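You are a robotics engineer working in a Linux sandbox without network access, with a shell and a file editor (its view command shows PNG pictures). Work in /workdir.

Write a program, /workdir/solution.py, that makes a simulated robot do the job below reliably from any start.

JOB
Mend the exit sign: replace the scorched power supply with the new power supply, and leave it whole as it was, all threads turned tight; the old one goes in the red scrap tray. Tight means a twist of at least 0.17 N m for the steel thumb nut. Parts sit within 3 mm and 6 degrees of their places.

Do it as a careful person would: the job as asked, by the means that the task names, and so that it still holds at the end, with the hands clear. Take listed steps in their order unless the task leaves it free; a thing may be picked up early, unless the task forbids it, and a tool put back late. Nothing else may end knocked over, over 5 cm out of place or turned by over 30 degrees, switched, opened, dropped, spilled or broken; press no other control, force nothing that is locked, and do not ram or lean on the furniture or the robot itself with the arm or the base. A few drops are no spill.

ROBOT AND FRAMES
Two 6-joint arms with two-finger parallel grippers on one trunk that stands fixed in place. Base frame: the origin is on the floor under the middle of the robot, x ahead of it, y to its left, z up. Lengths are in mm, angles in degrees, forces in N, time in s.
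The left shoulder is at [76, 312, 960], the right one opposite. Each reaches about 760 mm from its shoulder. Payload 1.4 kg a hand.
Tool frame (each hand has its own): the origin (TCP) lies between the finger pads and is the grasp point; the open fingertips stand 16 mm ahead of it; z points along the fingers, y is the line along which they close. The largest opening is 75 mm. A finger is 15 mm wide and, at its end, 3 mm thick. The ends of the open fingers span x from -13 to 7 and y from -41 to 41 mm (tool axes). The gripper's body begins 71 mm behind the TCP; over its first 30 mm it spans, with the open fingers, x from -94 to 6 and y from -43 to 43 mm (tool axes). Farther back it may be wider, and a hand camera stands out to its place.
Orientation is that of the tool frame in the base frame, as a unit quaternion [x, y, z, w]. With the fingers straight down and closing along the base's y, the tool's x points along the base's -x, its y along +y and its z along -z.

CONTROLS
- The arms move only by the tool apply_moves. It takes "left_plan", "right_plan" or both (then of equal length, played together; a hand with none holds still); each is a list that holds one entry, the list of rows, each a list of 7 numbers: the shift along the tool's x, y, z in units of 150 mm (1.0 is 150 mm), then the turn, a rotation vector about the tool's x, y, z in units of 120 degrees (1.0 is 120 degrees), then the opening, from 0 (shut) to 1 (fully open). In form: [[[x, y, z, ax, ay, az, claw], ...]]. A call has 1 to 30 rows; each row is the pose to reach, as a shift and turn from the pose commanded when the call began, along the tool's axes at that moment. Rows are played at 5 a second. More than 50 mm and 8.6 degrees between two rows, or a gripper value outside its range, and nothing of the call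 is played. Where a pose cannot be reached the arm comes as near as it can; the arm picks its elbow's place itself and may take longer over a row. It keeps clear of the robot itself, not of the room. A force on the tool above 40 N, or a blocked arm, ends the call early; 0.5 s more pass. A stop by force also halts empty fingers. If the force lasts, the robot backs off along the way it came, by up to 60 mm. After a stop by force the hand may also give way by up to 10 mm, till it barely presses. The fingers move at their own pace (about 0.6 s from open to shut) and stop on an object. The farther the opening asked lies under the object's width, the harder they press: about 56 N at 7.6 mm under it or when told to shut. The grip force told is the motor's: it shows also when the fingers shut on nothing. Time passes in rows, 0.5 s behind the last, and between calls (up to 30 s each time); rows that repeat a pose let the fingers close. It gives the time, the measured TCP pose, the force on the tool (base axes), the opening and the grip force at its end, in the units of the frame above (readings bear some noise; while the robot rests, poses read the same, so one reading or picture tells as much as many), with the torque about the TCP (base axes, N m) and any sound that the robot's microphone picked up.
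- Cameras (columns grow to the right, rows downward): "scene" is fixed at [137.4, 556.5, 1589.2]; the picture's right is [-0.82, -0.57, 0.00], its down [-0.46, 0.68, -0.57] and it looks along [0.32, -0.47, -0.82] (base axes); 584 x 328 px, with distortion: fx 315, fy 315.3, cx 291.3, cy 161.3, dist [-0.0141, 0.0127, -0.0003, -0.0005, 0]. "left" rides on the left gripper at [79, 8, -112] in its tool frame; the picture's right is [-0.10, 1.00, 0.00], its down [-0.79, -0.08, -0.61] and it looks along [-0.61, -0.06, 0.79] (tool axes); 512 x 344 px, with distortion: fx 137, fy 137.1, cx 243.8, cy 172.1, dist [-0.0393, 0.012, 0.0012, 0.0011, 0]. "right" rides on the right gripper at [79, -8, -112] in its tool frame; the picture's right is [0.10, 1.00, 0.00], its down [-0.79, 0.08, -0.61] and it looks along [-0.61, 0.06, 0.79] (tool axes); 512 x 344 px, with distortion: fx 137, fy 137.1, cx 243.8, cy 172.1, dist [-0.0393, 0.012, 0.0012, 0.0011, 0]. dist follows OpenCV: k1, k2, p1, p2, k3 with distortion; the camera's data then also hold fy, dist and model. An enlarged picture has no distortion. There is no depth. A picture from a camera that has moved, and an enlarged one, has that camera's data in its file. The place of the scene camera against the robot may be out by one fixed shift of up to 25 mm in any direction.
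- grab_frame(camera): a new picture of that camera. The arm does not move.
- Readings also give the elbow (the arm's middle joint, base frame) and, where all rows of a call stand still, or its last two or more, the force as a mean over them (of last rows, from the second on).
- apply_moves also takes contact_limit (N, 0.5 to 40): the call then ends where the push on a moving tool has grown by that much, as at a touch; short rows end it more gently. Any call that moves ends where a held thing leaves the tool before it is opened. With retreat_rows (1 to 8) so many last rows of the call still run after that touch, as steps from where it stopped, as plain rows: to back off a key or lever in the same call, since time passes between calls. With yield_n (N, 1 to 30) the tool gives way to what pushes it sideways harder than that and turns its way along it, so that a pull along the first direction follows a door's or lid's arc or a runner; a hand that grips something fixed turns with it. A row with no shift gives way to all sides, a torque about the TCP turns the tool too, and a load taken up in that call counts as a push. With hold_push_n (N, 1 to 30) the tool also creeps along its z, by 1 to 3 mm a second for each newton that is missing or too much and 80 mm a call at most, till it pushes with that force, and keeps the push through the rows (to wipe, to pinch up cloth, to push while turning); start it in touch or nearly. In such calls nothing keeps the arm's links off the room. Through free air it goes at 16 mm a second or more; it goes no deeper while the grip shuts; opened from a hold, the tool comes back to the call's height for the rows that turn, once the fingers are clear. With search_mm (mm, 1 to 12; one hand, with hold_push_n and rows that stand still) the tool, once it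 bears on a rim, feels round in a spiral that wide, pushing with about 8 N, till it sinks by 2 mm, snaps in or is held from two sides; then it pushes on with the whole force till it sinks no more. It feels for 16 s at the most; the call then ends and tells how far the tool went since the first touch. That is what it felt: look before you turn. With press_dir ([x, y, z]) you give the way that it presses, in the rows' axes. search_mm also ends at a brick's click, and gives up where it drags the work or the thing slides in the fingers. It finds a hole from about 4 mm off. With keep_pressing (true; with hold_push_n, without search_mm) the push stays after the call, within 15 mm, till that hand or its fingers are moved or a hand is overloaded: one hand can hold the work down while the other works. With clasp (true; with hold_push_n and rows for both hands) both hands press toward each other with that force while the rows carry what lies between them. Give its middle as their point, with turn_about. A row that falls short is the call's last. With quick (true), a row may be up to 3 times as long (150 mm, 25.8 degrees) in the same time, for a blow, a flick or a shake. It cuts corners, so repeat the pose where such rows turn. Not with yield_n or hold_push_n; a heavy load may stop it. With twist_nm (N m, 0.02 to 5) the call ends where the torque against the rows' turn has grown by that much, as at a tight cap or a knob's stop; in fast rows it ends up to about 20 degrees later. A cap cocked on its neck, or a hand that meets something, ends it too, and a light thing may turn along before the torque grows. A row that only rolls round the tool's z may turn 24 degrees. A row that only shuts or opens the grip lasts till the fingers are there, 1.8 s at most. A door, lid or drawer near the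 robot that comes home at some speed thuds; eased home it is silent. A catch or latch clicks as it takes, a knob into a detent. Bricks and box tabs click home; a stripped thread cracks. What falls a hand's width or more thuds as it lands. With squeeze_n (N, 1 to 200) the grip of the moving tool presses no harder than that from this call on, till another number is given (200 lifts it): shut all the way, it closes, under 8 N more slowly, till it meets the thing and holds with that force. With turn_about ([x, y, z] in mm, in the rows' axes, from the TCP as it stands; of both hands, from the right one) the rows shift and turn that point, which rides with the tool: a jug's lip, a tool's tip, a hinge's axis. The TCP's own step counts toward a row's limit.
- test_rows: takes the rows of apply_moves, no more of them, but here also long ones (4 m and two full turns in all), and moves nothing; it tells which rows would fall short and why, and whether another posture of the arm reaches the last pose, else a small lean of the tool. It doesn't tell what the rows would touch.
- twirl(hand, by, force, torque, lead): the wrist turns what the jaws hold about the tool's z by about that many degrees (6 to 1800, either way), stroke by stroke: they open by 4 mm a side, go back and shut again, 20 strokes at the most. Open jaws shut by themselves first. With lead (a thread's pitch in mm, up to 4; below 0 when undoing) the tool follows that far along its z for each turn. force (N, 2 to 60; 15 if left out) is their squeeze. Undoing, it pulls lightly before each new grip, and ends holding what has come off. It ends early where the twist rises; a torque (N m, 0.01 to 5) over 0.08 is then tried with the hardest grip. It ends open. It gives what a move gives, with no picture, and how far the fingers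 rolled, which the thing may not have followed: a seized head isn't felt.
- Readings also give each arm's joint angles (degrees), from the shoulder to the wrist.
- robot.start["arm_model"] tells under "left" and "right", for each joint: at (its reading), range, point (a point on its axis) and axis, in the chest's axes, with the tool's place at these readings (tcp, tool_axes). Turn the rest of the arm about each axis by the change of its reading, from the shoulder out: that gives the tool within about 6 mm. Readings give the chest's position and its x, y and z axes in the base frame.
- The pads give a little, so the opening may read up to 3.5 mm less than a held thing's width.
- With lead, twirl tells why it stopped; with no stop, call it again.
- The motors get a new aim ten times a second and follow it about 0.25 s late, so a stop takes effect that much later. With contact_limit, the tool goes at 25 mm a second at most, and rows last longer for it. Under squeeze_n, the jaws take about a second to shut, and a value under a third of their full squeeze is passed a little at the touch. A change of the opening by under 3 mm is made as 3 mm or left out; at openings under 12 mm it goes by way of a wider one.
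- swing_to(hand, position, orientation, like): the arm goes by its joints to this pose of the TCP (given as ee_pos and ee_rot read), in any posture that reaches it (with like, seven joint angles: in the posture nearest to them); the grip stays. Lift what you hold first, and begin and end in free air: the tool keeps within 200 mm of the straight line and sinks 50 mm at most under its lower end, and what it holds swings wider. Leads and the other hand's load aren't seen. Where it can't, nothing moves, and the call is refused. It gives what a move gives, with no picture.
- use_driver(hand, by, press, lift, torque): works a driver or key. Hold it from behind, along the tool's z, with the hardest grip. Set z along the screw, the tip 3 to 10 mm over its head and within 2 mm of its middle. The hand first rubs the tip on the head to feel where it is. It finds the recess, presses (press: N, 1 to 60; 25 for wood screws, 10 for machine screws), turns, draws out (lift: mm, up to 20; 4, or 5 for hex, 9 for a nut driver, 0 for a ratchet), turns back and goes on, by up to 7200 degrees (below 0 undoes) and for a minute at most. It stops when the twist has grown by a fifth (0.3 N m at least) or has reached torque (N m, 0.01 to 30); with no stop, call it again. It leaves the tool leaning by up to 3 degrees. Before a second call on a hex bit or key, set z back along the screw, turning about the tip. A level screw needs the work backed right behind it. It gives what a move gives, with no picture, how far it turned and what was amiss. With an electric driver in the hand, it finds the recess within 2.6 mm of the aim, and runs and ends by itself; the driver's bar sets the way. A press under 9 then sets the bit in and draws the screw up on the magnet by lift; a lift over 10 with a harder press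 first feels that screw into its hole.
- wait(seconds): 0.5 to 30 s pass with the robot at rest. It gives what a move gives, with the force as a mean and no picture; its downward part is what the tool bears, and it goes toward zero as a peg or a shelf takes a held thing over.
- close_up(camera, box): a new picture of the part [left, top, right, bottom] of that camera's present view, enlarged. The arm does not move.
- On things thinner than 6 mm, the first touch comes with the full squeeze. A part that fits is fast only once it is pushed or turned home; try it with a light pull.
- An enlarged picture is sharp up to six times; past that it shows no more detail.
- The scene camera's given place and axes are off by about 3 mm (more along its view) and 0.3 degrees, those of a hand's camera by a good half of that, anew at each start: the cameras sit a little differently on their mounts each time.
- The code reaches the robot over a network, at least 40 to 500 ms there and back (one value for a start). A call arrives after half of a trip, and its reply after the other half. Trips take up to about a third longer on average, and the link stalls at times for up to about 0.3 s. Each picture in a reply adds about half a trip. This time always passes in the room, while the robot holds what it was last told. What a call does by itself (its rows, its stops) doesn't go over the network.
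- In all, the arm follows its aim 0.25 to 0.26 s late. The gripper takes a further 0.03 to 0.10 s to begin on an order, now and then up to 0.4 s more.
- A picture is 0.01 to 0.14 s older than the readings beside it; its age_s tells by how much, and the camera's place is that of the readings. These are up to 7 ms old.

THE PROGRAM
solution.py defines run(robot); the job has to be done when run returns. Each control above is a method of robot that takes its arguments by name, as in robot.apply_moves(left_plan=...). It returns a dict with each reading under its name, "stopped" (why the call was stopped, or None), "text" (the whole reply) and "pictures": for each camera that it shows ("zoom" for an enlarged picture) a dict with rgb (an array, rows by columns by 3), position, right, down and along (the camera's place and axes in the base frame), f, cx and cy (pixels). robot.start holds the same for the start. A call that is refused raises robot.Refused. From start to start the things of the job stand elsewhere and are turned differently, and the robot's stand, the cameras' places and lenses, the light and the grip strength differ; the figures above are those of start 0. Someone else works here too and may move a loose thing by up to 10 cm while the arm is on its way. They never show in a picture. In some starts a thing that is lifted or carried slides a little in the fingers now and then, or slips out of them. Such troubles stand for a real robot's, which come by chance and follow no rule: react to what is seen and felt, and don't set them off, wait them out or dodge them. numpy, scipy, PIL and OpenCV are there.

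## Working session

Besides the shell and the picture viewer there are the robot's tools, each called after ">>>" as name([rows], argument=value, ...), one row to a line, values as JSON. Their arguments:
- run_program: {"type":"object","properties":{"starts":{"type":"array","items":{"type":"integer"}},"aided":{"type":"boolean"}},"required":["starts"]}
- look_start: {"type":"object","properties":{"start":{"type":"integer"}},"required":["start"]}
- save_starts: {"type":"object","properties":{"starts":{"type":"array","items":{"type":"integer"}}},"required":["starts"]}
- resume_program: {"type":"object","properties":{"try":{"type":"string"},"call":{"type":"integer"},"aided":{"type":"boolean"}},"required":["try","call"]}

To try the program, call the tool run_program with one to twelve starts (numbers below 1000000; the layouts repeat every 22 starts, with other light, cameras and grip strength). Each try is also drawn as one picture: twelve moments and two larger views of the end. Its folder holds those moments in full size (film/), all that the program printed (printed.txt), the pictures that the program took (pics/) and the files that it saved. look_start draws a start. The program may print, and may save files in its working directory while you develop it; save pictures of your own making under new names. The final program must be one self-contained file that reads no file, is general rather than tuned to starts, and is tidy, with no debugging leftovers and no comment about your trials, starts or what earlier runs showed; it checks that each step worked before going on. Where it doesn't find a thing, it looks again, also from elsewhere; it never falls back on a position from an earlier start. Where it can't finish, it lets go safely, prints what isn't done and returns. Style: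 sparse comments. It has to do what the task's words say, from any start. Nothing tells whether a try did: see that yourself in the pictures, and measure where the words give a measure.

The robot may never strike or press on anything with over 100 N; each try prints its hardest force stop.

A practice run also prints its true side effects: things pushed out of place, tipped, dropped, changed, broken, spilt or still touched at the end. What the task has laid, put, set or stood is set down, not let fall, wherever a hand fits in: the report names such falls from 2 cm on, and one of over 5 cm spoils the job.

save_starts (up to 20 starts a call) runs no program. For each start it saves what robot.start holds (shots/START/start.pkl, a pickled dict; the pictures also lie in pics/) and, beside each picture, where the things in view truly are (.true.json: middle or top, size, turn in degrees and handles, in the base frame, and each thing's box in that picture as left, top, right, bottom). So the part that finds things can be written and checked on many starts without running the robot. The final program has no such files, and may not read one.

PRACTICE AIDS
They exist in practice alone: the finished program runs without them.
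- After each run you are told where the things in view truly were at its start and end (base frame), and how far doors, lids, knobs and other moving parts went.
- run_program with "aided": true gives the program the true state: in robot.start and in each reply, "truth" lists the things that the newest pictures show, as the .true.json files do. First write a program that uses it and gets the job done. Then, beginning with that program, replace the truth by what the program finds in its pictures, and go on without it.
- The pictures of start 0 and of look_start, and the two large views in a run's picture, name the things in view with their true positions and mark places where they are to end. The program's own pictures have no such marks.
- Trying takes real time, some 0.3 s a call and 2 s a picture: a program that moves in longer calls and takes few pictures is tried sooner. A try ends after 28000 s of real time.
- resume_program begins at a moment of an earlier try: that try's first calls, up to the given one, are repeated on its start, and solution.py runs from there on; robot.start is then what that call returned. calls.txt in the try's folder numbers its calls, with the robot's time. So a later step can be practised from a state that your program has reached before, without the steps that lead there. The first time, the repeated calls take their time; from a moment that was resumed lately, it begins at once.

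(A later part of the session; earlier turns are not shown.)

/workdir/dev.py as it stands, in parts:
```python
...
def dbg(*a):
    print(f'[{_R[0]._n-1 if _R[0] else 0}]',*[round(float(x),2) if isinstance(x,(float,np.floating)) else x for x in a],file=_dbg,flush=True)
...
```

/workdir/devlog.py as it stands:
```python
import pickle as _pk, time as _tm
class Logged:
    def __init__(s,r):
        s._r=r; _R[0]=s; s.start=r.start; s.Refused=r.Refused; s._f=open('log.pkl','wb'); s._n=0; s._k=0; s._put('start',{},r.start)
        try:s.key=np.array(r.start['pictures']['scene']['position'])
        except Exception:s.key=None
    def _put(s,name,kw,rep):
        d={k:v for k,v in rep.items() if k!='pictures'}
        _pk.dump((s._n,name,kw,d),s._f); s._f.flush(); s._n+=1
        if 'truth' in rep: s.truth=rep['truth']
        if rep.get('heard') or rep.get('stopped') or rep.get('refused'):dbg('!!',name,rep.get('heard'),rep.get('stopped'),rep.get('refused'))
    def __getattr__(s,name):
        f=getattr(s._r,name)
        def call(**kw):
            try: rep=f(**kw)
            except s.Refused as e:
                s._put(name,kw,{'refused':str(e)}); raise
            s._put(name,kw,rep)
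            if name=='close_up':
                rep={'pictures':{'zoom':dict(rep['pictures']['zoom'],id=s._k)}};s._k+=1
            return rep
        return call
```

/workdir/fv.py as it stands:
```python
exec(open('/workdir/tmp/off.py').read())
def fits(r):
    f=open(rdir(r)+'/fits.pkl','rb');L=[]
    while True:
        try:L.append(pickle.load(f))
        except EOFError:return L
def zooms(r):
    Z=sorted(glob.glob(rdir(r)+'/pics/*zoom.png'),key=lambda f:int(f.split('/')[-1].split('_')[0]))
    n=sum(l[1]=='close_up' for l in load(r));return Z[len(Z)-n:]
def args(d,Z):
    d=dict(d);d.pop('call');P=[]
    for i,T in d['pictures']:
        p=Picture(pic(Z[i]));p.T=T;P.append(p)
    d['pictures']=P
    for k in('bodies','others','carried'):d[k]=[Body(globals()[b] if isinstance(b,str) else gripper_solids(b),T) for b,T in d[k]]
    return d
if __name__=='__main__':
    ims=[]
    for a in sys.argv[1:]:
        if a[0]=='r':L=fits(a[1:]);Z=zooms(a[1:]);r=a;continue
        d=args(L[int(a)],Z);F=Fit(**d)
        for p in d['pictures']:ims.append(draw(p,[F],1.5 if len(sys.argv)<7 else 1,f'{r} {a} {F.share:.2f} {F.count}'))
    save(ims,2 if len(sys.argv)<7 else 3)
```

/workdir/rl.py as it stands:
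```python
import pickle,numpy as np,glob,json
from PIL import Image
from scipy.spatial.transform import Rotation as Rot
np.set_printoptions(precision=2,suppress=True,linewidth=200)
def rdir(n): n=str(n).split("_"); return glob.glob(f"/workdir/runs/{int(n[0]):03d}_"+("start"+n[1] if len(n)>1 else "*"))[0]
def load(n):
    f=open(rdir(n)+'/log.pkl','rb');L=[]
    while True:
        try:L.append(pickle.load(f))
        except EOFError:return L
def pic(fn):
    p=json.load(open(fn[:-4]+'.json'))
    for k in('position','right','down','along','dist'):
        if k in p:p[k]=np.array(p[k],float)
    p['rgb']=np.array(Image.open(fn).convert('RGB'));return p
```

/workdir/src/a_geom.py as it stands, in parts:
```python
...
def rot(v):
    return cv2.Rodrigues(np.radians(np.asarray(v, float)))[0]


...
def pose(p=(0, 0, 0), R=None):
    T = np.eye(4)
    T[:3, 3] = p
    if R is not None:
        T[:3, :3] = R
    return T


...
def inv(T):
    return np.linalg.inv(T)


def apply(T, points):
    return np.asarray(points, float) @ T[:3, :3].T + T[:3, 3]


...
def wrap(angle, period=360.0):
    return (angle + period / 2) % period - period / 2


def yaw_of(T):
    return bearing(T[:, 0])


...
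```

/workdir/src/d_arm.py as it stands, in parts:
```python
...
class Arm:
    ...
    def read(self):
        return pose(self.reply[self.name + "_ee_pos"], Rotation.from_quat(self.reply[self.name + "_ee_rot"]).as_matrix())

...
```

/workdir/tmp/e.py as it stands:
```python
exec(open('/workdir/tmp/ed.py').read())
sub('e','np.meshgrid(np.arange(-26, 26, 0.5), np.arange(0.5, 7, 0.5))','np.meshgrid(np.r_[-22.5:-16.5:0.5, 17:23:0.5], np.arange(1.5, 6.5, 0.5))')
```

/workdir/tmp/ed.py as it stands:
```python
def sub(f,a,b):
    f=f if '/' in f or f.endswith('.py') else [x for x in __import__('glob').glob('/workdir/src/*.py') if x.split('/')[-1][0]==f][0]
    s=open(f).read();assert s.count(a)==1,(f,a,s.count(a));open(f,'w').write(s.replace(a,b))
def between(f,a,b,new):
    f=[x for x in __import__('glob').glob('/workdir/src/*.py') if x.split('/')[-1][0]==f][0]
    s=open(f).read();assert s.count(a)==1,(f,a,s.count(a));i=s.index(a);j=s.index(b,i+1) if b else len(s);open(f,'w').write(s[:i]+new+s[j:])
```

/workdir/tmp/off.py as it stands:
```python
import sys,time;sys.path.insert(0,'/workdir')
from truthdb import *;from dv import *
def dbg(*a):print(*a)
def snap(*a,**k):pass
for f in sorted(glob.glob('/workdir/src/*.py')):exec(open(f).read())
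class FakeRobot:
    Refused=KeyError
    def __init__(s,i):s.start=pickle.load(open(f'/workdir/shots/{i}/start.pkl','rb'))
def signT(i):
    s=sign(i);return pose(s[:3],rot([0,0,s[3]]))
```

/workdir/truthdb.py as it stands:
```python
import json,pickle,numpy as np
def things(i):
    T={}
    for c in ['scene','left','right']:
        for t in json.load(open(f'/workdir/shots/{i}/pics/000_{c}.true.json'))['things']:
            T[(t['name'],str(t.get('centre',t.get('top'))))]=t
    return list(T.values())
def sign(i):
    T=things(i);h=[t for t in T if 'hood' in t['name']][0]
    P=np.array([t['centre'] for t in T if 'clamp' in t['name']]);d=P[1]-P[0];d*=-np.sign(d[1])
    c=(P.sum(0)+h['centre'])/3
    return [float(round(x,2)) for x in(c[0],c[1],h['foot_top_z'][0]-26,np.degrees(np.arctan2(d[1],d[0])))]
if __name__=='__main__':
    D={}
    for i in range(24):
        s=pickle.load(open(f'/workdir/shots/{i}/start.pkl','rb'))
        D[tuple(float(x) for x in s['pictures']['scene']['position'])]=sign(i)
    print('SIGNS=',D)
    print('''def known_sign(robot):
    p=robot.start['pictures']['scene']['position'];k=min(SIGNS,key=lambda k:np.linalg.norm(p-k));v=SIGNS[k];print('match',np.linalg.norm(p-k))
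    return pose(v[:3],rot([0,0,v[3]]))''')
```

>>> run_program(starts=[44,45,46,49,51,57], aided=true)

```text
start 44: the program ran to its end; ended at 887 s after 372 calls; force stops 0; side effects: none; picture: runs/031_start44/film.png
truly, at the start (base frame, mm): green sign hood middle [508.0, 101.0, 793.0], turned -87.0 degrees; black end clamp middle [502.0, 229.0, 796.0], turned -87.0 degrees; black end clamp middle [513.0, -27.0, 796.0], turned 93.0 degrees; new power supply middle [473.0, 403.0, 761.0], turned -125.0 degrees; steel thumb nut middle [502.0, 235.0, 824.0], turned -87.0 degrees; steel thumb nut middle [514.0, -33.0, 824.0], turned -87.0 degrees; scrap tray top [523.0, -178.0, 753.0], turned -96.0 degrees; blue plug lead middle [368.0, 527.0, 752.0]; red plug lead middle [363.0, 643.0, 752.0]; blue barrel plug middle [456.0, 498.0, 756.0], turned -87.0 degrees; blue barrel plug middle [453.0, 564.0, 756.0], turned -87.0 degrees; red barrel plug middle [451.0, 613.0, 756.0], turned -87.0 degrees; red scrap tray middle [523.0, -178.0, 764.0], turned -96.0 degrees; red barrel plug middle [448.0, 679.0, 756.0], turned -87.0 degrees
truly, at the end (base frame, mm): green sign hood middle [508.0, 101.0, 793.0], turned -87.0 degrees; black end clamp middle [501.0, 229.0, 796.0], turned -88.0 degrees; black end clamp middle [385.0, -163.0, 770.0], turned 63.0 degrees; new power supply middle [508.0, 101.0, 782.0], turned -87.0 degrees; steel thumb nut middle [491.0, 319.0, 757.0], turned 162.0 degrees; steel thumb nut middle [412.0, -112.0, 757.0], turned -86.0 degrees; scorched power supply middle [518.0, -179.0, 765.0], turned -81.0 degrees; scrap tray top [523.0, -178.0, 753.0], turned -96.0 degrees; red scrap tray middle [523.0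, -178.0, 764.0], turned -96.0 degrees; blue plug lead middle [368.0, 527.0, 752.0]; blue barrel plug middle [456.0, 498.0, 756.0], turned -87.0 degrees; exit sign leaflet middle [664.0, 169.0, 898.0], turned -89.0 degrees; blue barrel plug middle [453.0, 564.0, 756.0], turned -87.0 degrees; red barrel plug middle [451.0, 613.0, 756.0], turned -87.0 degrees
put in the right end clamp the fingers do not get round the right end clamp

start 45: the program ran to its end; ended at 1657 s after 687 calls; force stops 0; side effects: none; picture: runs/031_start45/film.png
truly, at the start (base frame, mm): green sign hood middle [512.0, 46.0, 782.0], turned -83.0 degrees; black end clamp middle [497.0, 173.0, 784.0], turned -83.0 degrees; black end clamp middle [527.0, -81.0, 784.0], turned 97.0 degrees; new power supply middle [372.0, 361.0, 750.0], turned -148.0 degrees; steel thumb nut middle [496.0, 179.0, 812.0], turned -83.0 degrees; steel thumb nut middle [528.0, -87.0, 812.0], turned -83.0 degrees; scrap tray top [457.0, -273.0, 742.0], turned -62.0 degrees; blue plug lead middle [342.0, 462.0, 741.0]; red plug lead middle [328.0, 576.0, 741.0]; blue barrel plug middle [424.0, 505.0, 745.0], turned -83.0 degrees; blue barrel plug middle [432.0, 439.0, 745.0], turned -83.0 degrees; red barrel plug middle [419.0, 553.0, 745.0], turned -83.0 degrees; red scrap tray middle [457.0, -273.0, 753.0], turned -62.0 degrees; red barrel plug middle [411.0, 619.0, 745.0], turned -83.0 degrees; exit sign leaflet middle [658.0, 46.0, 887.0], turned -82.0 degrees
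truly, at the end (base frame, mm): green sign hood middle [512.0, 46.0, 782.0], turned -83.0 degrees; black end clamp middle [497.0, 172.0, 784.0], turned -82.0 degrees; black end clamp middle [527.0, -81.0, 784.0], turned 97.0 degrees; new power supply middle [512.0, 46.0, 771.0], turned -83.0 degrees; steel thumb nut middle [496.0, 179.0, 812.0], turned -113.0 degrees; steel thumb nut middle [528.0, -87.0, 812.0], turned -61.0 degrees; scorched power supply middle [456.0, -273.0, 754.0], turned -121.0 degrees; scrap tray top [457.0, -273.0, 742.0], turned -62.0 degrees; red scrap tray middle [457.0, -273.0, 753.0], turned -62.0 degrees; blue plug lead middle [342.0, 462.0, 741.0]; blue barrel plug middle [432.0, 439.0, 745.0], turned -83.0 degrees; blue barrel plug middle [424.0, 505.0, 745.0], turned -83.0 degrees; red plug lead middle [328.0, 576.0, 741.0]; red barrel plug middle [419.0, 553.0, 745.0], turned -83.0 degrees
done

start 46: the program ran to its end; ended at 1149 s after 379 calls; force stops 0; side effects: none; picture: runs/031_start46/film.png
truly, at the start (base frame, mm): green sign hood middle [515.0, 88.0, 786.0], turned -91.0 degrees; black end clamp middle [518.0, 216.0, 789.0], turned -91.0 degrees; black end clamp middle [512.0, -40.0, 789.0], turned 89.0 degrees; new power supply middle [534.0, 402.0, 754.0], turned -31.0 degrees; steel thumb nut middle [518.0, 222.0, 817.0], turned -91.0 degrees; steel thumb nut middle [511.0, -46.0, 817.0], turned -91.0 degrees; scrap tray top [454.0, -165.0, 746.0], turned -120.0 degrees; blue plug lead middle [406.0, 523.0, 745.0]; red scrap tray middle [454.0, -165.0, 757.0], turned -120.0 degrees; red plug lead middle [409.0, 639.0, 745.0]; blue barrel plug middle [492.0, 488.0, 749.0],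 turned -91.0 degrees; blue barrel plug middle [494.0, 554.0, 749.0], turned -92.0 degrees; red barrel plug middle [495.0, 603.0, 749.0], turned -91.0 degrees; red barrel plug middle [497.0, 669.0, 749.0], turned -92.0 degrees
truly, at the end (base frame, mm): green sign hood middle [515.0, 87.0, 786.0], turned -91.0 degrees; black end clamp middle [517.0, 216.0, 789.0], turned -91.0 degrees; black end clamp middle [511.0, -41.0, 789.0], turned 89.0 degrees; new power supply middle [515.0, 88.0, 775.0], turned -91.0 degrees; steel thumb nut middle [518.0, 222.0, 817.0], turned 167.0 degrees; steel thumb nut middle [511.0, -46.0, 817.0], turned -80.0 degrees; scorched power supply middle [441.0, -158.0, 758.0], turned -45.0 degrees; scrap tray top [454.0, -165.0, 746.0], turned -120.0 degrees; red scrap tray middle [454.0, -165.0, 757.0], turned -120.0 degrees; exit sign leaflet middle [654.0, 191.0, 891.0], turned -88.0 degrees; blue plug lead middle [406.0, 523.0, 745.0]; blue barrel plug middle [492.0, 488.0, 749.0], turned -91.0 degrees; blue barrel plug middle [494.0, 554.0, 749.0], turned -92.0 degrees
done

start 49: the program ran to its end; ended at 1186 s after 395 calls; force stops 0; side effects: none; picture: runs/031_start49/film.png
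truly, at the start (base frame, mm): green sign hood middle [508.0, -51.0, 785.0], turned -92.0 degrees; black end clamp middle [512.0, 77.0, 788.0], turned -92.0 degrees; black end clamp middle [504.0, -179.0, 788.0], turned 88.0 degrees; new power supply middle [570.0, 222.0, 753.0], turned 94.0 degrees; steel thumb nut middle [512.0, 83.0, 816.0], turned -92.0 degrees; steel thumb nut middle [504.0, -185.0, 816.0], turned -92.0 degrees; scrap tray top [406.0, -345.0, 745.0], turned -120.0 degrees; red scrap tray middle [406.0, -345.0, 756.0], turned -120.0 degrees; blue plug lead middle [401.0, 385.0, 745.0]; red plug lead middle [404.0, 500.0, 745.0]; blue barrel plug middle [489.0, 415.0, 748.0], turned -92.0 degrees; red barrel plug middle [490.0, 464.0, 748.0], turned -92.0 degrees; blue barrel plug middle [487.0, 349.0, 748.0], turned -92.0 degrees; red barrel plug middle [492.0, 530.0, 748.0], turned -92.0 degrees; exit sign leaflet middle [632.0, -57.0, 891.0], turned -91.0 degrees
truly, at the end (base frame, mm): green sign hood middle [508.0, -51.0, 785.0], turned -92.0 degrees; black end clamp middle [511.0, 78.0, 788.0], turned -92.0 degrees; black end clamp middle [504.0, -179.0, 788.0], turned 88.0 degrees; new power supply middle [508.0, -51.0, 775.0], turned -92.0 degrees; steel thumb nut middle [512.0, 83.0, 816.0], turned -103.0 degrees; steel thumb nut middle [504.0, -185.0, 816.0], turned -117.0 degrees; scorched power supply middle [404.0, -347.0, 757.0], turned -105.0 degrees; scrap tray top [407.0, -345.0, 745.0], turned -120.0 degrees; red scrap tray middle [407.0, -345.0, 756.0], turned -120.0 degrees; blue plug lead middle [401.0, 385.0, 745.0]; blue barrel plug middle [487.0, 349.0, 748.0], turned -92.0 degrees; blue barrel plug middle [489.0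, 415.0, 748.0], turned -92.0 degrees; red plug lead middle [404.0, 500.0, 745.0]; red barrel plug middle [490.0, 464.0, 748.0], turned -92.0 degrees; red barrel plug middle [492.0, 530.0, 748.0], turned -92.0 degrees; exit sign leaflet middle [633.0, -58.0, 891.0], turned -91.0 degrees
done

start 51: the program ran to its end; ended at 1246 s after 416 calls; force stops 0; side effects: none; picture: runs/031_start51/film.png
truly, at the start (base frame, mm): green sign hood middle [506.0, 103.0, 779.0], turned -84.0 degrees; black end clamp middle [494.0, 231.0, 781.0], turned -84.0 degrees; black end clamp middle [518.0, -24.0, 781.0], turned 96.0 degrees; new power supply middle [348.0, 182.0, 747.0], turned -141.0 degrees; steel thumb nut middle [493.0, 237.0, 809.0], turned -84.0 degrees; steel thumb nut middle [519.0, -30.0, 809.0], turned -84.0 degrees; scrap tray top [591.0, -169.0, 739.0], turned -81.0 degrees; blue plug lead middle [344.0, 522.0, 738.0]; blue barrel plug middle [434.0, 498.0, 742.0], turned -84.0 degrees; red plug lead middle [333.0, 637.0, 738.0]; blue barrel plug middle [428.0, 563.0, 742.0], turned -84.0 degrees; red barrel plug middle [423.0, 612.0, 742.0], turned -84.0 degrees; red scrap tray middle [591.0, -169.0, 750.0], turned -81.0 degrees; red barrel plug middle [417.0, 678.0, 742.0], turned -84.0 degrees
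truly, at the end (base frame, mm): green sign hood middle [506.0, 103.0, 779.0], turned -84.0 degrees; black end clamp middle [493.0, 231.0, 781.0], turned -84.0 degrees; black end clamp middle [517.0, -25.0, 781.0], turned 97.0 degrees; new power supply middle [506.0, 103.0, 768.0], turned -84.0 degrees; steel thumb nut middle [493.0, 237.0, 809.0], turned 111.0 degrees; steel thumb nut middle [519.0, -30.0, 809.0], turned -85.0 degrees; scorched power supply middle [591.0, -170.0, 751.0], turned 69.0 degrees; scrap tray top [591.0, -169.0, 739.0], turned -81.0 degrees; exit sign leaflet middle [646.0, 221.0, 884.0], turned -86.0 degrees; blue barrel plug middle [434.0, 498.0, 742.0], turned -84.0 degrees; blue plug lead middle [344.0, 522.0, 738.0]; blue barrel plug middle [428.0, 563.0, 742.0], turned -84.0 degrees; red scrap tray middle [591.0, -169.0, 750.0], turned -81.0 degrees
done

start 57: the program ran to its end; ended at 312 s after 98 calls; force stops 0; side effects: exit nut is still touched; picture: runs/031_start57/film.png
truly, at the start (base frame, mm): green sign hood middle [490.0, -260.0, 787.0], turned -131.0 degrees; black end clamp middle [574.0, -163.0, 790.0], turned -131.0 degrees; black end clamp middle [407.0, -357.0, 790.0], turned 49.0 degrees; new power supply middle [403.0, -126.0, 755.0], turned 169.0 degrees; steel thumb nut middle [578.0, -159.0, 818.0], turned -131.0 degrees; steel thumb nut middle [403.0, -362.0, 818.0], turned -131.0 degrees; scrap tray top [224.0, -408.0, 747.0], turned -112.0 degrees; red scrap tray middle [224.0, -408.0, 758.0], turned -112.0 degrees; exit sign leaflet middle [635.0, -309.0, 893.0], turned -129.0 degrees
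truly, at the end (base frame, mm): green sign hood middle [490.0, -260.0, 787.0], turned -131.0 degrees; black end clamp middle [573.0, -162.0, 790.0], turned -134.0 degrees; black end clamp middle [407.0, -357.0, 790.0], turned 49.0 degrees; new power supply middle [403.0, -126.0, 755.0], turned 169.0 degrees; steel thumb nut middle [423.0, -44.0, 786.0], turned 159.0 degrees; steel thumb nut middle [403.0, -362.0, 818.0], turned -131.0 degrees; scrap tray top [224.0, -408.0, 747.0], turned -112.0 degrees; blue plug lead middle [681.0, 146.0, 747.0]; blue barrel plug middle [726.0, 64.0, 750.0], turned -131.0 degrees; exit sign leaflet middle [635.0, -309.0, 893.0], turned -129.0 degrees; blue barrel plug middle [769.0, 114.0, 750.0], turned -131.0 degrees; red scrap tray middle [224.0, -408.0, 758.0], turned -112.0 degrees; red barrel plug middle [801.0, 151.0, 750.0], turned -131.0 degrees; red plug lead middle [757.0, 233.0, 747.0]
take off the left thumb nut the left thumb nut is not to be seen in the hand
```

```bash
cd /workdir && python3 sm.py 031
```

```text
031_start44 taps 1 1 2 | seat 1.3 1.1 0.9 | fin | tight | push 10 18 | label 0.27 -0.3 | badlooks 0 | low
    [151]pop; [152]stopped in row 8 (left hand): the held thing left the tool; ; [152]stopped in row 8 (left hand): the held thing left the tool; the comman; [189]stopped in row 4 (left hand): the held thing left the tool; ; [189]stopped in row 4 (left hand): the held thing left the tool; the comman; [213]snap; [262]the fingers do not get round the right end clamp; [284]the fingers do not get round the right end clamp; [306]the fingers do not get round the right end clamp; [328]the fingers do not get round the right end clamp; [350]the fingers do not get round the right end clamp; [372]the fingers do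 not get round the right end clamp; [372]put in the right end clamp the fingers do not get round the right end 
031_start45 taps 36 55 3 1 2 2 | seat 1.4 1.7 10.7 0.7 6.1 5.9 | fin 0.5 1.1 0.7 0.3 0.7 | tight 0.36 0.56 | push 10 18 | label 0.25 | badlooks 23 | low 37:nut0.18 200:hood0.39 202:hood0.4 204:hood0.37 206:hood0.4 208:hood0.4 210:hood0.41 212:hood0.4 214:hood0.4 216:hood0.38
    [156]pop; [223]the new supply does not go into its seat; [280]snap; [331]the hood does not go into its seat; [389]the hood does not go into its seat; [445]the hood does not go into its seat; [492]the left end clamp does not sit in its place; [505]the left end clamp is not where it was
031_start46 taps 1 1 1 1 3 4 | seat 1.2 1.0 1.0 0.4 5.9 6.0 | fin 1.1 0.5 0.3 0.5 0.4 | tight 0.35 0.41 | push 10 18 | label -0.2 | badlooks 1 | low 160:nut0.56
    [143]pop; [165]snap
031_start49 taps 1 1 1 1 4 3 | seat 0.9 1.9 1.1 1.4 6.0 6.3 | fin 0.9 1.8 0.8 0.7 0.6 | tight 0.35 0.46 | push 10 | label -0.25 | badlooks 4 | low
    [154]pop; [186]snap
031_start51 taps 1 1 1 1 3 3 | seat 2.3 0.6 0.5 0.9 6.0 5.9 | fin 0.4 1.1 0.6 0.7 0.4 | tight 0.4 0.45 | push 10 18 | label 0.12 | badlooks 0 | low 111:hood0.16 112:hood0.16
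    [146]pop; [164]right hand out of reach, approached as far as the arm can; [198]snap; [204]the hood is not where it was
031_start57 taps | seat | fin | tight | push | label 0.18 | badlooks 0 | low 45:nut0.59 51:nut0.34 52:nut0.52 55:nut0.38 56:nut0.49 59:nut0.2 60:nut0.33 63:nut0.33 64:nut0.5 67:nut0.3
    [68]the left thumb nut is not to be seen in the hand; [74]the left thumb nut is not to be seen in the hand; [80]the left thumb nut is not to be seen in the hand; [86]the left thumb nut is not to be seen in the hand; [92]the left thumb nut is not to be seen in the hand; [98]the left thumb nut is not to be seen in the hand; [98]take off the left thumb nut the left thumb nut is not to be seen in th
```

```bash
cd /workdir && cat > g.sh <<'E'
#!/bin/bash
# g.sh RUN lo hi [width]
awk -v lo=$2 -v hi=$3 '{n=substr($1,2)+0; if(n>=lo&&n<=hi)print}' /workdir/runs/$1/dbg.txt | sed 's/ t [0-9.]* p .* F / F /; s/  */ /g; s/array//g; s/\(look [0-9.]* [0-9]*\) [a-z]* \[[^]]*\]/\1/' | cut -c1-${4:-130}
E
chmod +x g.sh; ./g.sh 031_start44 247 262 | grep -v look; python3 - <<'E'
import sys;sys.path.insert(0,'/workdir')
from rl import *
for n,name,kw,r in load('31_44')[247:258]:
    if name!='close_up':print(n,name,r['right_ee_pos'],r['right_joint angles'],r['right_contact_force'],r['right_width'])
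E
python3 fv.py r31_57 51 52 r31_45 37 200 r31_44 $(./g.sh 031_start44 252 252 | grep -o "fit[0-9]* right end" | tr -dc 0-9) r31_46 160 r31_51 111
```

```text
[247] route inf 76.06 300 0
[249] fit158 right end clamp 0.92 125 [-0.45 0.48 0.05 -0.04 -0.09 -0.04]
[251] fit160 right end clamp 0.92 141 [ 0.21 -0.02 -0.08 0.08 0.09 0.1 ]
[251] reach right end clamp [-3.41 0.28 5.48 0.76 1.05 -0.47]
[253] fit162 right end clamp 0.89 134 [-0.14 0.13 -0.01 0.03 0.05 0.01]
[253] reach right end clamp [-3.3 -0.24 4.78 0.53 1.05 -0.46]
[255] fit164 right end clamp 0.91 137 [ 0.07 -0.38 0.19 -0.01 0.03 -0.15]
[255] reach right end clamp [-2.62 -1.51 3.44 0.08 0.97 -0.47]
[257] fit166 right end clamp 0.92 138 [ 0.21 -0.05 -0.04 0.04 0. 0.03]
[257] reach right end clamp [-1.91 -1.53 3.16 0.04 0.76 -0.53]
[259] fit168 right end clamp 0.92 137 [-0.02 0.04 -0.01 0.01 0. -0.02]
[259] reach right end clamp [-1.89 -1.55 3.18 0.07 0.75 -0.57]
[261] fit170 right end clamp 0.92 137 [-0.08 0.07 -0.03 -0.04 0.03 0.02]
[261] reach right end clamp [-1.98 -1.5 3.17 0.03 0.77 -0.57]
[262] TROUBLE the fingers do not get round the right end clamp
247 apply_moves [311.8, -293.1, 1029.7] [-6.5, -13.1, 0.0, 105.3, 71.7, 65.9, -54.1] [0.0, 0.7, -0.7] 46.6
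248 apply_moves [381.6, -177.7, 817.5] [15.8, 16.6, 0.0, 126.0, 17.7, 69.5, -43.3] [0.5, -0.2, 1.7] 64.5
250 apply_moves [380.5, -175.4, 780.3] [16.2, 22.7, 0.0, 128.6, 9.1, 69.4, -43.2] [-1.5, -0.8, 2.4] 64.5
252 apply_moves [381.1, -174.9, 781.5] [16.3, 22.5, 0.0, 128.7, 8.9, 69.4, -43.2] [1.3, -0.2, -2.3] 64.5
254 apply_moves [382.3, -174.7, 782.5] [16.2, 22.2, 0.0, 128.9, 8.5, 69.4, -43.1] [4.3, 0.6, -1.3] 64.5
256 apply_moves [382.6, -174.3, 782.8] [16.2, 22.2, 0.0, 128.9, 8.4, 69.2, -43.1] [1.4, 0.2, -1.1] 64.5
```

View /workdir/tmp/m1.png

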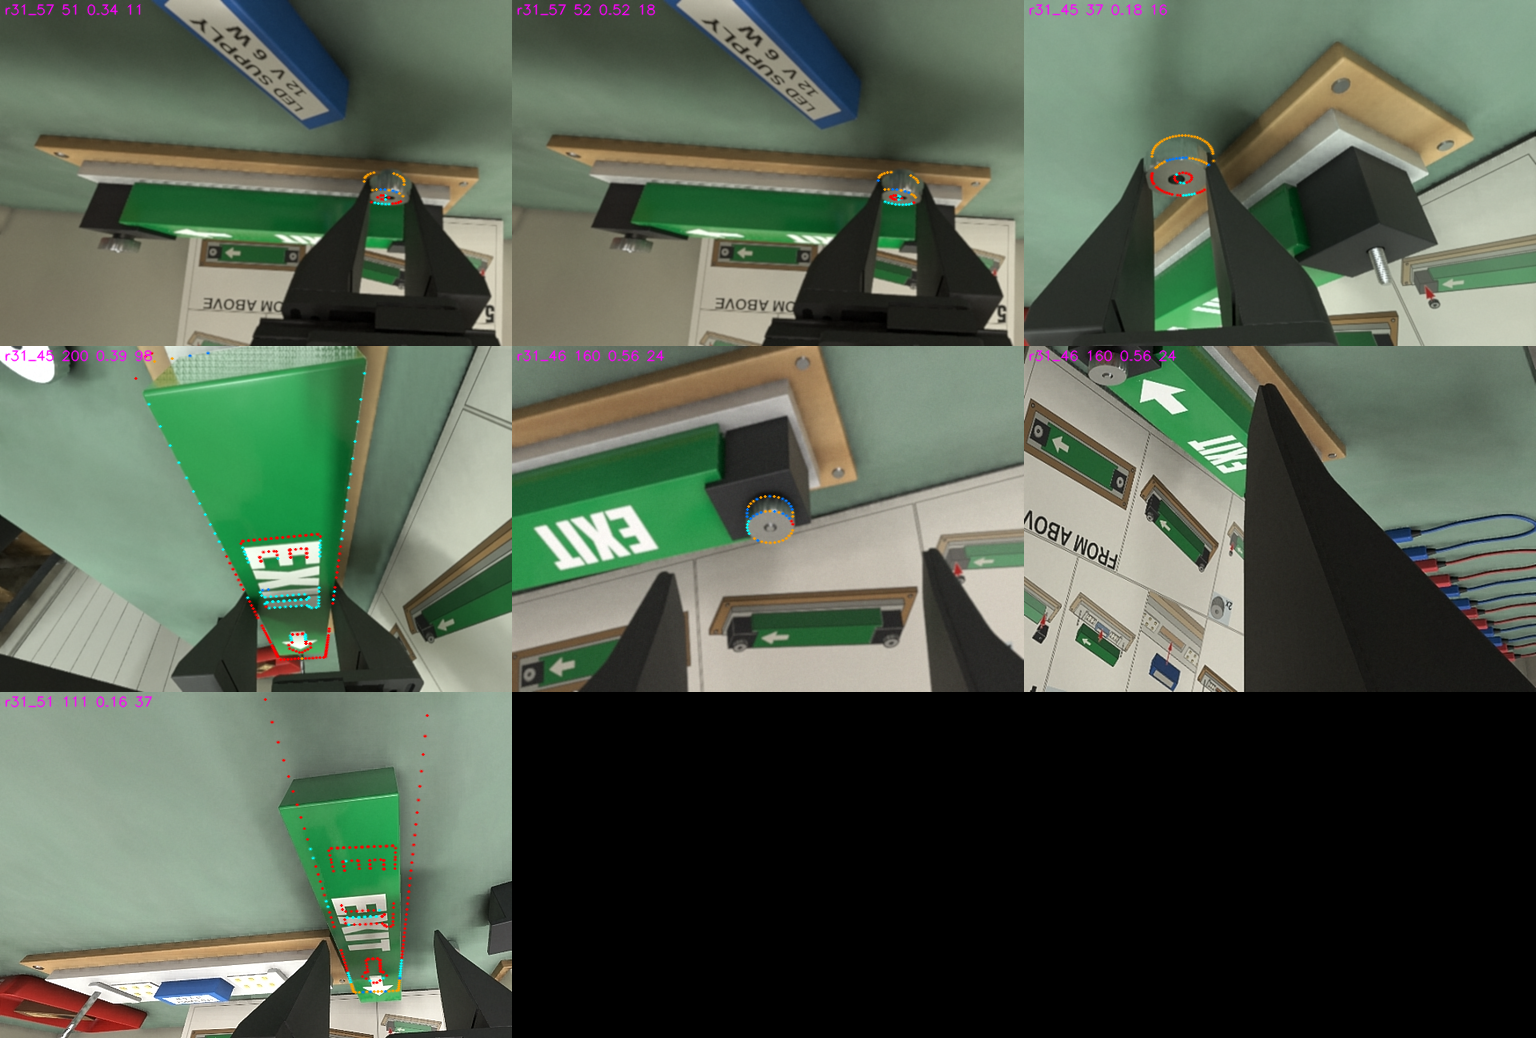

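```bash
cd /workdir && ./g.sh 031_start45 175 300 110 | grep -v "look 0.[89]\|route" | awk 'NR<26 || NR>76' ; cat tmp/jl.py
```

```text
[175] down [-2.02 -1.52 0.08 -0.22 0.25 0.07] F [-1.2, 1.5, 1.5] T [-0.03, 0.01, -0.01] w 23.5 31.5 
[177] fit100 new supply 0.95 114 [ 0.49 0.24 -0.03 -0.03 -0.04 -0.6 ]
[180] fit102 new supply 1.0 119 [-0.94 0.15 -0.06 0.01 0. 0.04]
[182] fit104 new supply 0.98 121 [-0.09 0.13 0.07 0.05 0.03 -0.09]
[182] reach new supply [-0.9 2.3 0.81 0.13 0.04 0.03]
[186] fit105 look 0.72 222 [ 1. 1.34 -1. 0.1 0.03 -0.43]
[186] fit106 new supply 0.92 90 [-0.27 -0.01 0.91 0.01 0.1 -0.26]
[189] fit107 look 0.71 221 [ 0.3 1.52 -0.28 0.1 0.02 -0.33]
[189] fit108 new supply 0.96 85 [-0.13 0.03 0. 0.01 0.07 -0.07]
[189] tap -0.02 [ 1.6 1.92 -5.4 0.41 0.24 -0.42] [([-21.8, 6.1, 36.0], 13, 1)]
[191] fit109 look 0.72 227 [ 0.44 1.65 -0.47 0.11 0.07 -0.35]
[191] fit110 new supply 0.89 71 [ 0.02 -0.16 -0. -0.18 -0.09 0.01]
[191] tap 0.17 [ 0.6 -0.54 -5.4 0.2 0.46 -0.45] [([-21.1, 9.2, 36.0], 13, 1)]
[193] fit111 look 0.72 222 [ 0.47 1.61 -0.39 0.13 0.09 -0.36]
[193] fit112 new supply 0.9 73 [-0.05 0.01 -0.01 0. 0.04 -0. ]
[193] tap 0.0 [ 0.56 -0.19 -5.39 0.41 0.58 -0.04] [([-20.1, 9.3, 36.0], 13, 1)]
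[195] fit113 look 0.75 236 [ 0.99 2.24 -0.23 0.12 0.06 -0.32]
[195] fit114 new supply 0.91 76 [ 0.16 0.18 -0. 0.25 -0.08 0. ]
[195] tap 0.06 [-0.65 0.55 -5.4 0.37 0.69 -0.05] [([-21.0, 8.2, 36.0], 13, 1)]
[197] fit115 look 0.73 228 [ 0.4 1.48 -0.74 0.08 0.06 -0.35]
[197] fit116 new supply 0.85 61 [-0.03 -0.16 -0. -0.25 -0. 0.06]
[197] tap 0.14 [ 0.11 -0.78 -5.4 0.41 0.83 -0.14] [([-20.1, 9.3, 36.0], 13, 1)]
[199] fit117 look 0.75 235 [ 0.65 2.47 -0.23 0.12 0.02 -0.22]
[199] fit118 new supply 0.88 62 [-0.03 -0.06 -0. -0.11 0.05 0.04]
[199] tap 0.08 [-0.84 -0.67 -5.4 0.38 0.86 -0.13] [([-20.1, 9.3, 36.0], 13, 1)]
[247] fit158 look 0.72 222 [ 0.47 1.86 -0.37 0.1 0.04 -0.39]
[247] fit159 new supply 0.93 88 [-0.12 -0.01 0. 0.01 0. 0.03]
[247] tap 0.1 [ 1.14 0.62 -5.4 0.44 0.52 -0.07] [([-21.0, 8.2, 36.0], 13, 1)]
[249] fit160 look 0.75 236 [ 0.94 2.48 -0.33 0.11 0.04 -0.27]
[249] fit161 new supply 0.91 82 [ 0.02 -0.05 -0. -0.09 0.02 0.01]
[249] tap 0.08 [-0.53 0.05 -5.4 0.37 0.65 -0.09] [([-21.0, 8.2, 36.0], 13, 1)]
[251] fit162 look 0.75 234 [ 0.96 2.48 -0.54 0.11 0.07 -0.28]
[251] fit163 new supply 0.92 69 [-0.09 -0.09 0. -0.08 0. 0. ]
[251] tap -0.25 [-0.06 0.15 -5.4 0.74 0.27 -0.17] [([-22.0, 8.1, 36.0], 13, 1)]
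[253] fit164 look 0.74 231 [ 0.76 2.18 -0.48 0.12 0.04 -0.3 ]
[253] fit165 new supply 0.9 71 [ 0.32 -0.12 0. -0.21 -0.2 0.03]
[253] tap 0.36 [ 0.33 -0.84 -5.4 0.54 0.92 -0.14] [([-21.1, 9.2, 36.0], 13, 1)]
[255] fit166 look 0.75 235 [ 0.82 2.62 -0.47 0.12 0.01 -0.26]
[255] fit167 new supply 0.87 65 [ 0.01 0. 0. -0.13 -0.01 0.03]
[255] tap 0.01 [ 0.09 -0.72 -5.4 0.7 0.82 0.02] [([-22.1, 9.0, 36.0], 13, 1)]
[257] fit168 look 0.75 236 [ 0.88 2.39 -0.3 0.12 0.01 -0.3 ]
[257] fit169 new supply 0.89 73 [ 0.1 -0.02 -0. 0.08 -0.09 -0.02]
[257] tap 0.08 [ 0.29 -0.66 -5.4 0.52 1.01 -0.07] [([-22.1, 9.0, 36.0], 13, 1)]
[259] fit170 look 0.75 232 [ 0.89 2.13 -0.67 0.1 0.08 -0.29]
[259] fit171 new supply 0.91 73 [ 0.11 -0.03 -0. -0.07 -0.09 0.01]
[259] tap -0.06 [ 0.16 -0.52 -5.4 0.72 1.01 0.13] [([-22.1, 9.0, 36.0], 13, 1)]
[261] fit172 look 0.75 234 [ 0.85 2.52 -0.41 0.15 0.06 -0.3 ]
[261] fit173 new supply 0.92 74 [ 0.01 -0.03 -0.01 -0.06 -0.13 0.09]
[261] tap 0.11 [ 0.43 -0.3 -5.39 0.92 1.23 0.02] [([-22.1, 9.0, 36.0], 13, 1)]
[263] fit174 look 0.75 233 [ 0.89 2.13 -0.5 0.1 0.07 -0.29]
[263] fit175 new supply 0.89 74 [-0.07 0.07 -0.01 0.06 0.04 -0.03]
[263] tap -0.05 [ 0.87 0.27 -5.39 0.92 1.12 -0.1 ] [([-22.0, 8.1, 36.0], 13, 1)]
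[265] fit176 look 0.77 243 [ 0.94 2.48 -0.38 0.14 0.08 -0.18]
[265] fit177 new supply 0.85 69 [ 0.05 0.01 -0. 0.03 0.05 -0.01]
[265] tap 0.18 [ 0.5 0.33 -5.4 0.85 1.18 -0.1 ] [([-22.0, 8.1, 35.0], 13, 1)]
[267] fit178 look 0.76 235 [ 0.96 2.5 -0.21 0.14 0.08 -0.23]
[267] fit179 new supply 0.9 89 [ 0.09 0.09 -0.01 0.18 -0.06 -0.03]
[267] tap 0.08 [ 0.31 -0.22 -5.39 0.57 1.31 0.03] [([-22.1, 9.0, 35.0], 13, 1)]
[269] fit181 new supply 0.88 78 [-0.14 0.1 -0.01 0.27 0.08 -0.01]
[269] tap 0.13 [-1.07 -0.08 -5.39 0.29 1.2 0.05] [([-22.0, 8.1, 35.0], 13, 1)]
[271] fit183 new supply 0.87 80 [-0.08 0.08 -0. 0.21 0.01 0.01]
[271] tap -0.1 [-1.11 -0.13 -5.4 0.32 1.03 -0.01] [([-22.0, 8.1, 35.0], 13, 1)]
[273] fit185 new supply 0.91 82 [-0.19 0.01 -0.01 0.03 0.12 0.01]
[273] tap 0.11 [-0.85 -0.25 -5.39 0.19 1.01 -0.02] [([-22.0, 8.1, 35.0], 13, 2)]
[275] fit187 new supply 0.91 83 [ 0.13 -0.05 0. -0.07 -0.15 0.01]
[275] tap -0.06 [-0.09 -0.29 -5.4 0.21 0.97 -0.05] [([-23.0, 7.9, 35.0], 13, 1)]
[277] sunk 2.76 [ 1.43 -0.03 -2.64 0.18 0.76 -0.09]
[278] down [-1.09 0.33 2.68 0.06 0.09 0.17] F [-4.2, 2.9, 1.9] T [-0.06, -0.07, -0.05] w 23.5 30.5 
[279] push 10 [-2.78 -0.83 0.56 0.23 0.68 0.14] F [-2.7, 0.6, 12.3] T [-0.18, -0.14, -0.06] w 23.5 31.2 
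[280] !! apply_moves snap None None
[280] push 18 [-4.64 -2.25 -2.08 -0.11 1.18 0.12] F [0.3, 1.8, 22.6] T [-0.33, -0.29, -0.06] w 23.5 30.4 ('hea
[283] fit190 new supply 0.97 101 [ 0.19 -0.05 -0.96 -0.04 0.25 0.13]
[283] seated [-1.15 0.34 0.78 0.57 0.55 0.28] [([-24.0, 7.8, 31.0], 13, 0)]
[283] CKPT s8_
[283] DONE put in the new supply cpu 63.64 time 780.9
[283] plan hood 1.25 0 [('left', ([-13., -0., 33.]), 20, ([0., 0.]), 0, -90)]
[285] fit192 hood 0.94 249 [-0.4 -0.41 0.16 -0.08 -0.01 -0.08]
[287] fit194 hood 0.8 239 [-0.2 -0.22 0.26 0.08 0.03 0.11]
[287] reach hood [ 0.19 3.37 2.35 0.6 -0.23 0.22]
[289] fit196 hood 0.86 251 [ 0.13 -0.22 0.07 0.04 0.02 -0.04]
[289] reach hood [-1.23 -1.33 -0.82 -0.48 0.4 -0.03]
[294] fit198 hood 0.91 241 [ 0.21 -0.04 -0.13 0.36 -0.07 -0.03]
[297] fit200 hood 0.39 98 [ 0.74 -0.09 -0. 0.18 -0.16 0. ]
[297] tap 3.13 [ 3.83 0.12 -7.5 0.29 0.12 -0.26] [([-21.1, 9.2, 46.0], 13, 2)]
[299] fit202 hood 0.4 101 [ 0.64 0.03 -0.01 0.28 -0.03 0.02]
[299] tap -0.18 [ 3.68 0.32 -7.5 0.43 0.25 -0.25] [([-20.0, 8.3, 46.0], 13, 2)]
exec(open('/workdir/tmp/off.py').read())
def joints(r,lo=0,hi=1e9):
    rs=r.split('+');L=[]
    for x in rs:
        M=load(x)
        if L:M=M[1:];L=[l for l in L if l[0]<M[0][0]]
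        L+=M
    R=FakeRobot(int(rdir(rs[0]).split('start')[-1])%22);R.start.update({k:v for k,v in L[0][3].items() if k!='pictures'})
    A={n:Arm(R,n) for n in('left','right')};C={}
    for n,name,kw,d in L:
        if 'refused' in d:continue
        if name=='swing_to':a=kw['hand'];C[a]=pose(kw['position'],Rot.from_quat(kw['orientation']).as_matrix());rows=0
        elif name=='apply_moves':
            a='left' if 'left_plan' in kw else 'right';row=np.array(kw[a+'_plan'][0][-1]);rows=len(kw[a+'_plan'][0]);C[a]=C[a]@as_pose(np.r_[row[:3]*150,row[3:6]*120])
        else:continue
        q0=A[a].q;c0=A[a].q_command;A[a].take(d);A[a].q_command=A[a].solve(C[a])
        if lo<=n<=hi:yield n,a,rows,A[a].q_command-c0,A[a].q-q0,A[a].q_command-A[a].q,d
if __name__=='__main__':
  np.set_printoptions(formatter={'float':lambda x:f'{x:5.2f}'})
  for lo,hi in zip(sys.argv[2::2],sys.argv[3::2]):
    for n,a,rows,dc,dq,lag,d in joints(sys.argv[1],int(lo),int(hi)):print(n,a[0],f'{rows:2d}','dc',dc.clip(-9,9)[:5],'dq',dq.clip(-9,9)[:5],'lag',lag[:5])
```

```bash
cd /workdir && cat > known.py <<'E'
def known_sign(robot):
    return np.eye(4) if robot.key is None else robot.key
def sign_from(T):
    h=[t for t in T if 'hood' in t['name']];P=np.array([t['centre'] for t in T if 'clamp' in t['name']])
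    if not h or len(P)<2:return None
    h=h[0];d=P[1]-P[0];d*=-np.sign(d[1]);c=(P.sum(0)+h['centre'])/3
    return pose((c[0],c[1],h['foot_top_z'][0]-26),rot([0,0,np.degrees(np.arctan2(d[1],d[0]))]))
E
python3 - <<'E'
exec(open('/workdir/tmp/ed.py').read())
sub('/workdir/devlog.py',"""        try:s.key=np.array(r.start['pictures']['scene']['position'])
        except Exception:s.key=None
""","")
sub('/workdir/devlog.py',"s._r=r;","s._r=r; s.key=None;")
sub('/workdir/devlog.py',"        if 'truth' in rep: s.truth=rep['truth']\n","        if 'truth' in rep: s.truth=rep['truth'];s.key=sign_from(s.truth) if s.key is None else s.key\n")
sub('/workdir/devlog.py',"if rep.get('heard') or rep.get('stopped')","if name!='close_up' and (rep.get('heard') or rep.get('stopped'))")
E
cat > tr.py <<'E'
exec(open('/workdir/tmp/off.py').read());exec(open('/workdir/known.py').read())
L=load(sys.argv[1]);S=next(s for s in (sign_from(l[3].get('truth',[])) for l in L) if s is not None);last=None
for n,name,kw,d in L:
    if int(sys.argv[3])<=n<=int(sys.argv[4]):
        r=[(*apply(inv(S),t['centre']).round(1).tolist(),round(float(wrap(t['yaw']-yaw_of(S)))),t['tilt']) for t in d.get('truth',[]) if sys.argv[2] in t['name'] and 'tilt' in t]
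        if r and r!=last:print(n,str(r).replace(' ',''),end='; ');last=r
print()
E
python3 tr.py 31_45 "new power" 184 283; python3 tr.py 31_45 hood 290 470; python3 fv.py r31_45 107 108 180 198 200 ; python3 tmp/jl.py 31_45 186 198; python3 tmp/jl.py 31_44 247 256
```

```text
184 [(-15.8,-117.0,27.0,134,0)]; 185 [(2.0,-0.2,47.0,-1,1)]; 187 [(1.9,-1.2,41.0,0,1)]; 188 [(1.8,-2.2,38.0,0,1)]; 190 [(3.1,0.6,38.0,0,1)]; 192 [(4.1,0.5,38.0,0,1)]; 194 [(3.0,-0.4,38.0,0,1)]; 196 [(4.1,0.5,38.0,0,1)]; 200 [(2.0,-0.2,38.0,0,1)]; 202 [(3.1,0.6,38.0,0,1)]; 204 [(2.0,-0.2,38.0,0,1)]; 208 [(3.1,0.6,38.0,0,1)]; 210 [(3.1,0.6,37.0,0,1)]; 212 [(2.0,-0.2,37.0,0,1)]; 214 [(2.0,-0.2,38.0,0,1)]; 216 [(2.0,-0.2,37.0,0,1)]; 218 [(2.1,0.8,37.0,0,1)]; 222 [(2.0,-0.2,38.0,0,1)]; 228 [(-0.8,-117.7,45.0,90,0)]; 230 [(0.2,-117.8,12.0,90,0)]; 231 [(0.3,-116.8,12.0,90,0)]; 237 [(-0.8,-117.7,12.0,89,0)]; 238 [(-1.8,-117.6,25.0,89,1)]; 239 [(1.9,-1.2,48.0,-1,1)]; 241 [(1.6,-3.2,38.0,0,1)]; 242 [(4.2,1.5,38.0,0,1)]; 244 [(3.0,-0.4,38.0,0,1)]; 250 [(2.0,-0.2,38.0,0,1)]; 252 [(3.1,0.6,38.0,0,1)]; 254 [(2.1,0.8,38.0,0,1)]; 262 [(2.0,-0.2,38.0,0,1)]; 264 [(2.0,-0.2,37.0,0,1)]; 266 [(2.1,0.8,37.0,0,1)]; 268 [(2.0,-0.2,37.0,0,1)]; 272 [(2.0,-0.2,37.0,0,2)]; 274 [(1.0,-0.1,37.0,0,1)]; 276 [(0.0,0.0,35.0,0,1)]; 278 [(0.0,0.0,34.0,0,0)]; 280 [(0.0,0.0,33.0,0,0)]; 
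290 [(-227.8,-78.8,18.0,90,0)]; 291 [(-228.2,-81.8,32.0,90,0)]; 292 [(-0.1,-1.0,64.0,-1,1)]; 293 [(-0.2,-2.0,61.0,-1,1)]; 295 [(0.9,-1.1,53.0,0,0)]; 296 [(3.1,0.6,48.0,0,2)]; 298 [(4.0,-0.5,48.0,0,2)]; 300 [(5.1,0.4,48.0,0,2)]; 301 [(6.1,0.3,48.0,0,2)]; 302 [(6.1,0.3,48.0,-1,2)]; 306 [(7.2,1.2,48.0,-1,2)]; 308 [(7.1,0.2,48.0,-1,2)]; 312 [(7.2,1.2,48.0,-1,2)]; 314 [(7.1,0.2,48.0,-1,2)]; 316 [(6.2,1.3,48.0,-1,2)]; 318 [(6.1,0.3,48.0,-1,2)]; 322 [(6.1,0.3,48.0,0,2)]; 336 [(-226.8,-78.9,50.0,90,4)]; 337 [(-228.8,-78.7,49.0,90,4)]; 339 [(-230.9,-79.5,18.0,90,0)]; 348 [(-229.9,-79.6,18.0,90,0)]; 349 [(-230.4,-83.6,30.0,90,1)]; 350 [(-0.2,-2.0,60.0,-1,1)]; 351 [(-0.2,-2.0,58.0,-1,1)]; 353 [(0.9,-1.1,52.0,0,1)]; 354 [(4.1,0.5,49.0,0,1)]; 356 [(4.0,-0.5,49.0,0,1)]; 358 [(5.1,0.4,48.0,0,2)]; 360 [(7.1,0.2,48.0,0,2)]; 362 [(8.1,0.1,48.0,0,2)]; 364 [(9.1,-0.1,48.0,0,2)]; 372 [(8.9,-1.1,48.0,0,2)]; 374 [(7.9,-0.9,48.0,0,2)]; 376 [(7.9,-0.9,48.0,1,2)]; 378 [(7.9,-0.9,48.0,0,2)]; 382 [(7.0,-0.8,48.0,0,2)]; 388 [(7.9,-0.9,48.0,0,2)]; 389 [(8.1,0.1,48.0,0,2)]; 394 [(-226.8,-78.9,50.0,91,1)]; 395 [(-226.8,-78.9,49.0,91,1)]; 397 [(-227.1,-80.9,19.0,90,1)]; 398 [(-228.1,-80.8,18.0,90,0)]; 405 [(-227.2,-81.9,32.0,90,0)]; 406 [(2.9,-1.3,65.0,-1,1)]; 407 [(0.5,-4.1,59.0,-1,1)]; 409 [(1.8,-2.2,52.0,0,1)]; 410 [(4.2,1.5,51.0,0,0)]; 412 [(3.0,-0.4,50.0,0,1)]; 414 [(3.0,-0.4,49.0,0,1)]; 416 [(5.2,1.4,50.0,0,1)]; 418 [(5.1,0.4,49.0,0,1)]; 420 [(5.1,0.4,48.0,0,2)]; 422 [(6.1,0.3,48.0,0,2)]; 424 [(7.0,-0.8,48.0,0,2)]; 426 [(8.1,0.1,48.0,0,2)]; 430 [(9.1,-0.1,48.0,0,2)]; 432 [(10.2,0.8,48.0,0,2)]; 438 [(10.0,-0.2,48.0,0,2)]; 440 [(9.1,-0.1,48.0,0,2)]; 444 [(10.0,-0.2,48.0,0,2)]; 450 [(-228.1,-80.8,52.0,91,0)]; 451 [(-227.9,-79.8,49.0,91,1)]; 453 [(-226.6,-77.0,18.0,90,0)]; 462 [(-227.6,-76.8,18.0,90,0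)]; 463 [(-228.1,-80.8,30.0,90,0)]; 464 [(2.9,-1.3,60.0,-1,1)]; 465 [(1.9,-1.2,59.0,-1,1)]; 466 [(1.8,-2.2,58.0,-1,1)]; 467 [(1.8,-2.2,52.0,-1,1)]; 468 [(0.0,0.0,45.0,0,0)]; 470 [(0.0,0.0,44.0,0,0)]; 
187 l  3 dc [-0.03 -0.84  2.07 -2.02 -0.03] dq [-0.12 -0.02  1.40 -1.49 -0.31] lag [-0.13 -0.02  0.38 -0.63 -0.19]
188 l  8 dc [-0.00  2.23  0.00 -0.53 -0.07] dq [ 0.01 -0.06  1.12 -1.41 -0.30] lag [-0.13  2.26 -0.74  0.25  0.03]
190 l  8 dc [ 0.00 -0.46  0.00 -0.33 -0.10] dq [-0.01  0.28 -0.50 -0.20  0.07] lag [-0.12  1.51 -0.24  0.11 -0.15]
192 l  8 dc [-0.00  0.28  0.00  0.06 -0.21] dq [-0.08  0.14 -0.26  0.33 -0.38] lag [-0.04  1.65  0.02 -0.15  0.02]
194 l  8 dc [-0.00  0.14  0.00 -0.02 -0.12] dq [ 0.11 -0.05  0.14  0.05 -0.09] lag [-0.14  1.84 -0.12 -0.23 -0.01]
196 l  8 dc [ 0.00 -0.04 -0.00 -0.00  0.17] dq [-0.11  0.15 -0.35 -0.07  0.01] lag [-0.03  1.64  0.23 -0.17  0.15]
198 l  8 dc [-0.00  0.15  0.00  0.10 -0.12] dq [ 0.14 -0.23  0.56 -0.44  0.01] lag [-0.17  2.02 -0.33  0.37  0.02]
247 l 21 dc [-2.67 -9.00  9.00  9.00  9.00] dq [-2.68 -9.00  9.00  9.00  9.00] lag [-0.09 -0.36  0.21  0.00  0.37]
248 r 17 dc [ 9.00  9.00  9.00 -9.00  4.23] dq [ 9.00  9.00  9.00 -9.00  3.62] lag [ 0.54 -0.51  1.02 -0.96 -0.38]
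250 r  9 dc [ 0.31  5.99  2.72 -8.72 -0.43] dq [ 0.37  6.08  2.59 -8.59 -0.10] lag [ 0.48 -0.60  1.14 -1.09 -0.71]
252 r  3 dc [-0.10 -1.65  0.08 -0.04 -0.15] dq [ 0.08 -0.23  0.09 -0.18  0.02] lag [ 0.30 -2.03  1.13 -0.95 -0.88]
254 r  3 dc [ 0.05 -0.07  0.02 -0.03 -0.03] dq [-0.08 -0.27  0.19 -0.43 -0.02] lag [ 0.44 -1.82  0.95 -0.55 -0.89]
256 r  3 dc [-0.16 -0.03  0.12 -0.12 -0.07] dq [-0.03 -0.01 -0.00 -0.09 -0.21] lag [ 0.31 -1.85  1.07 -0.58 -0.76]
```

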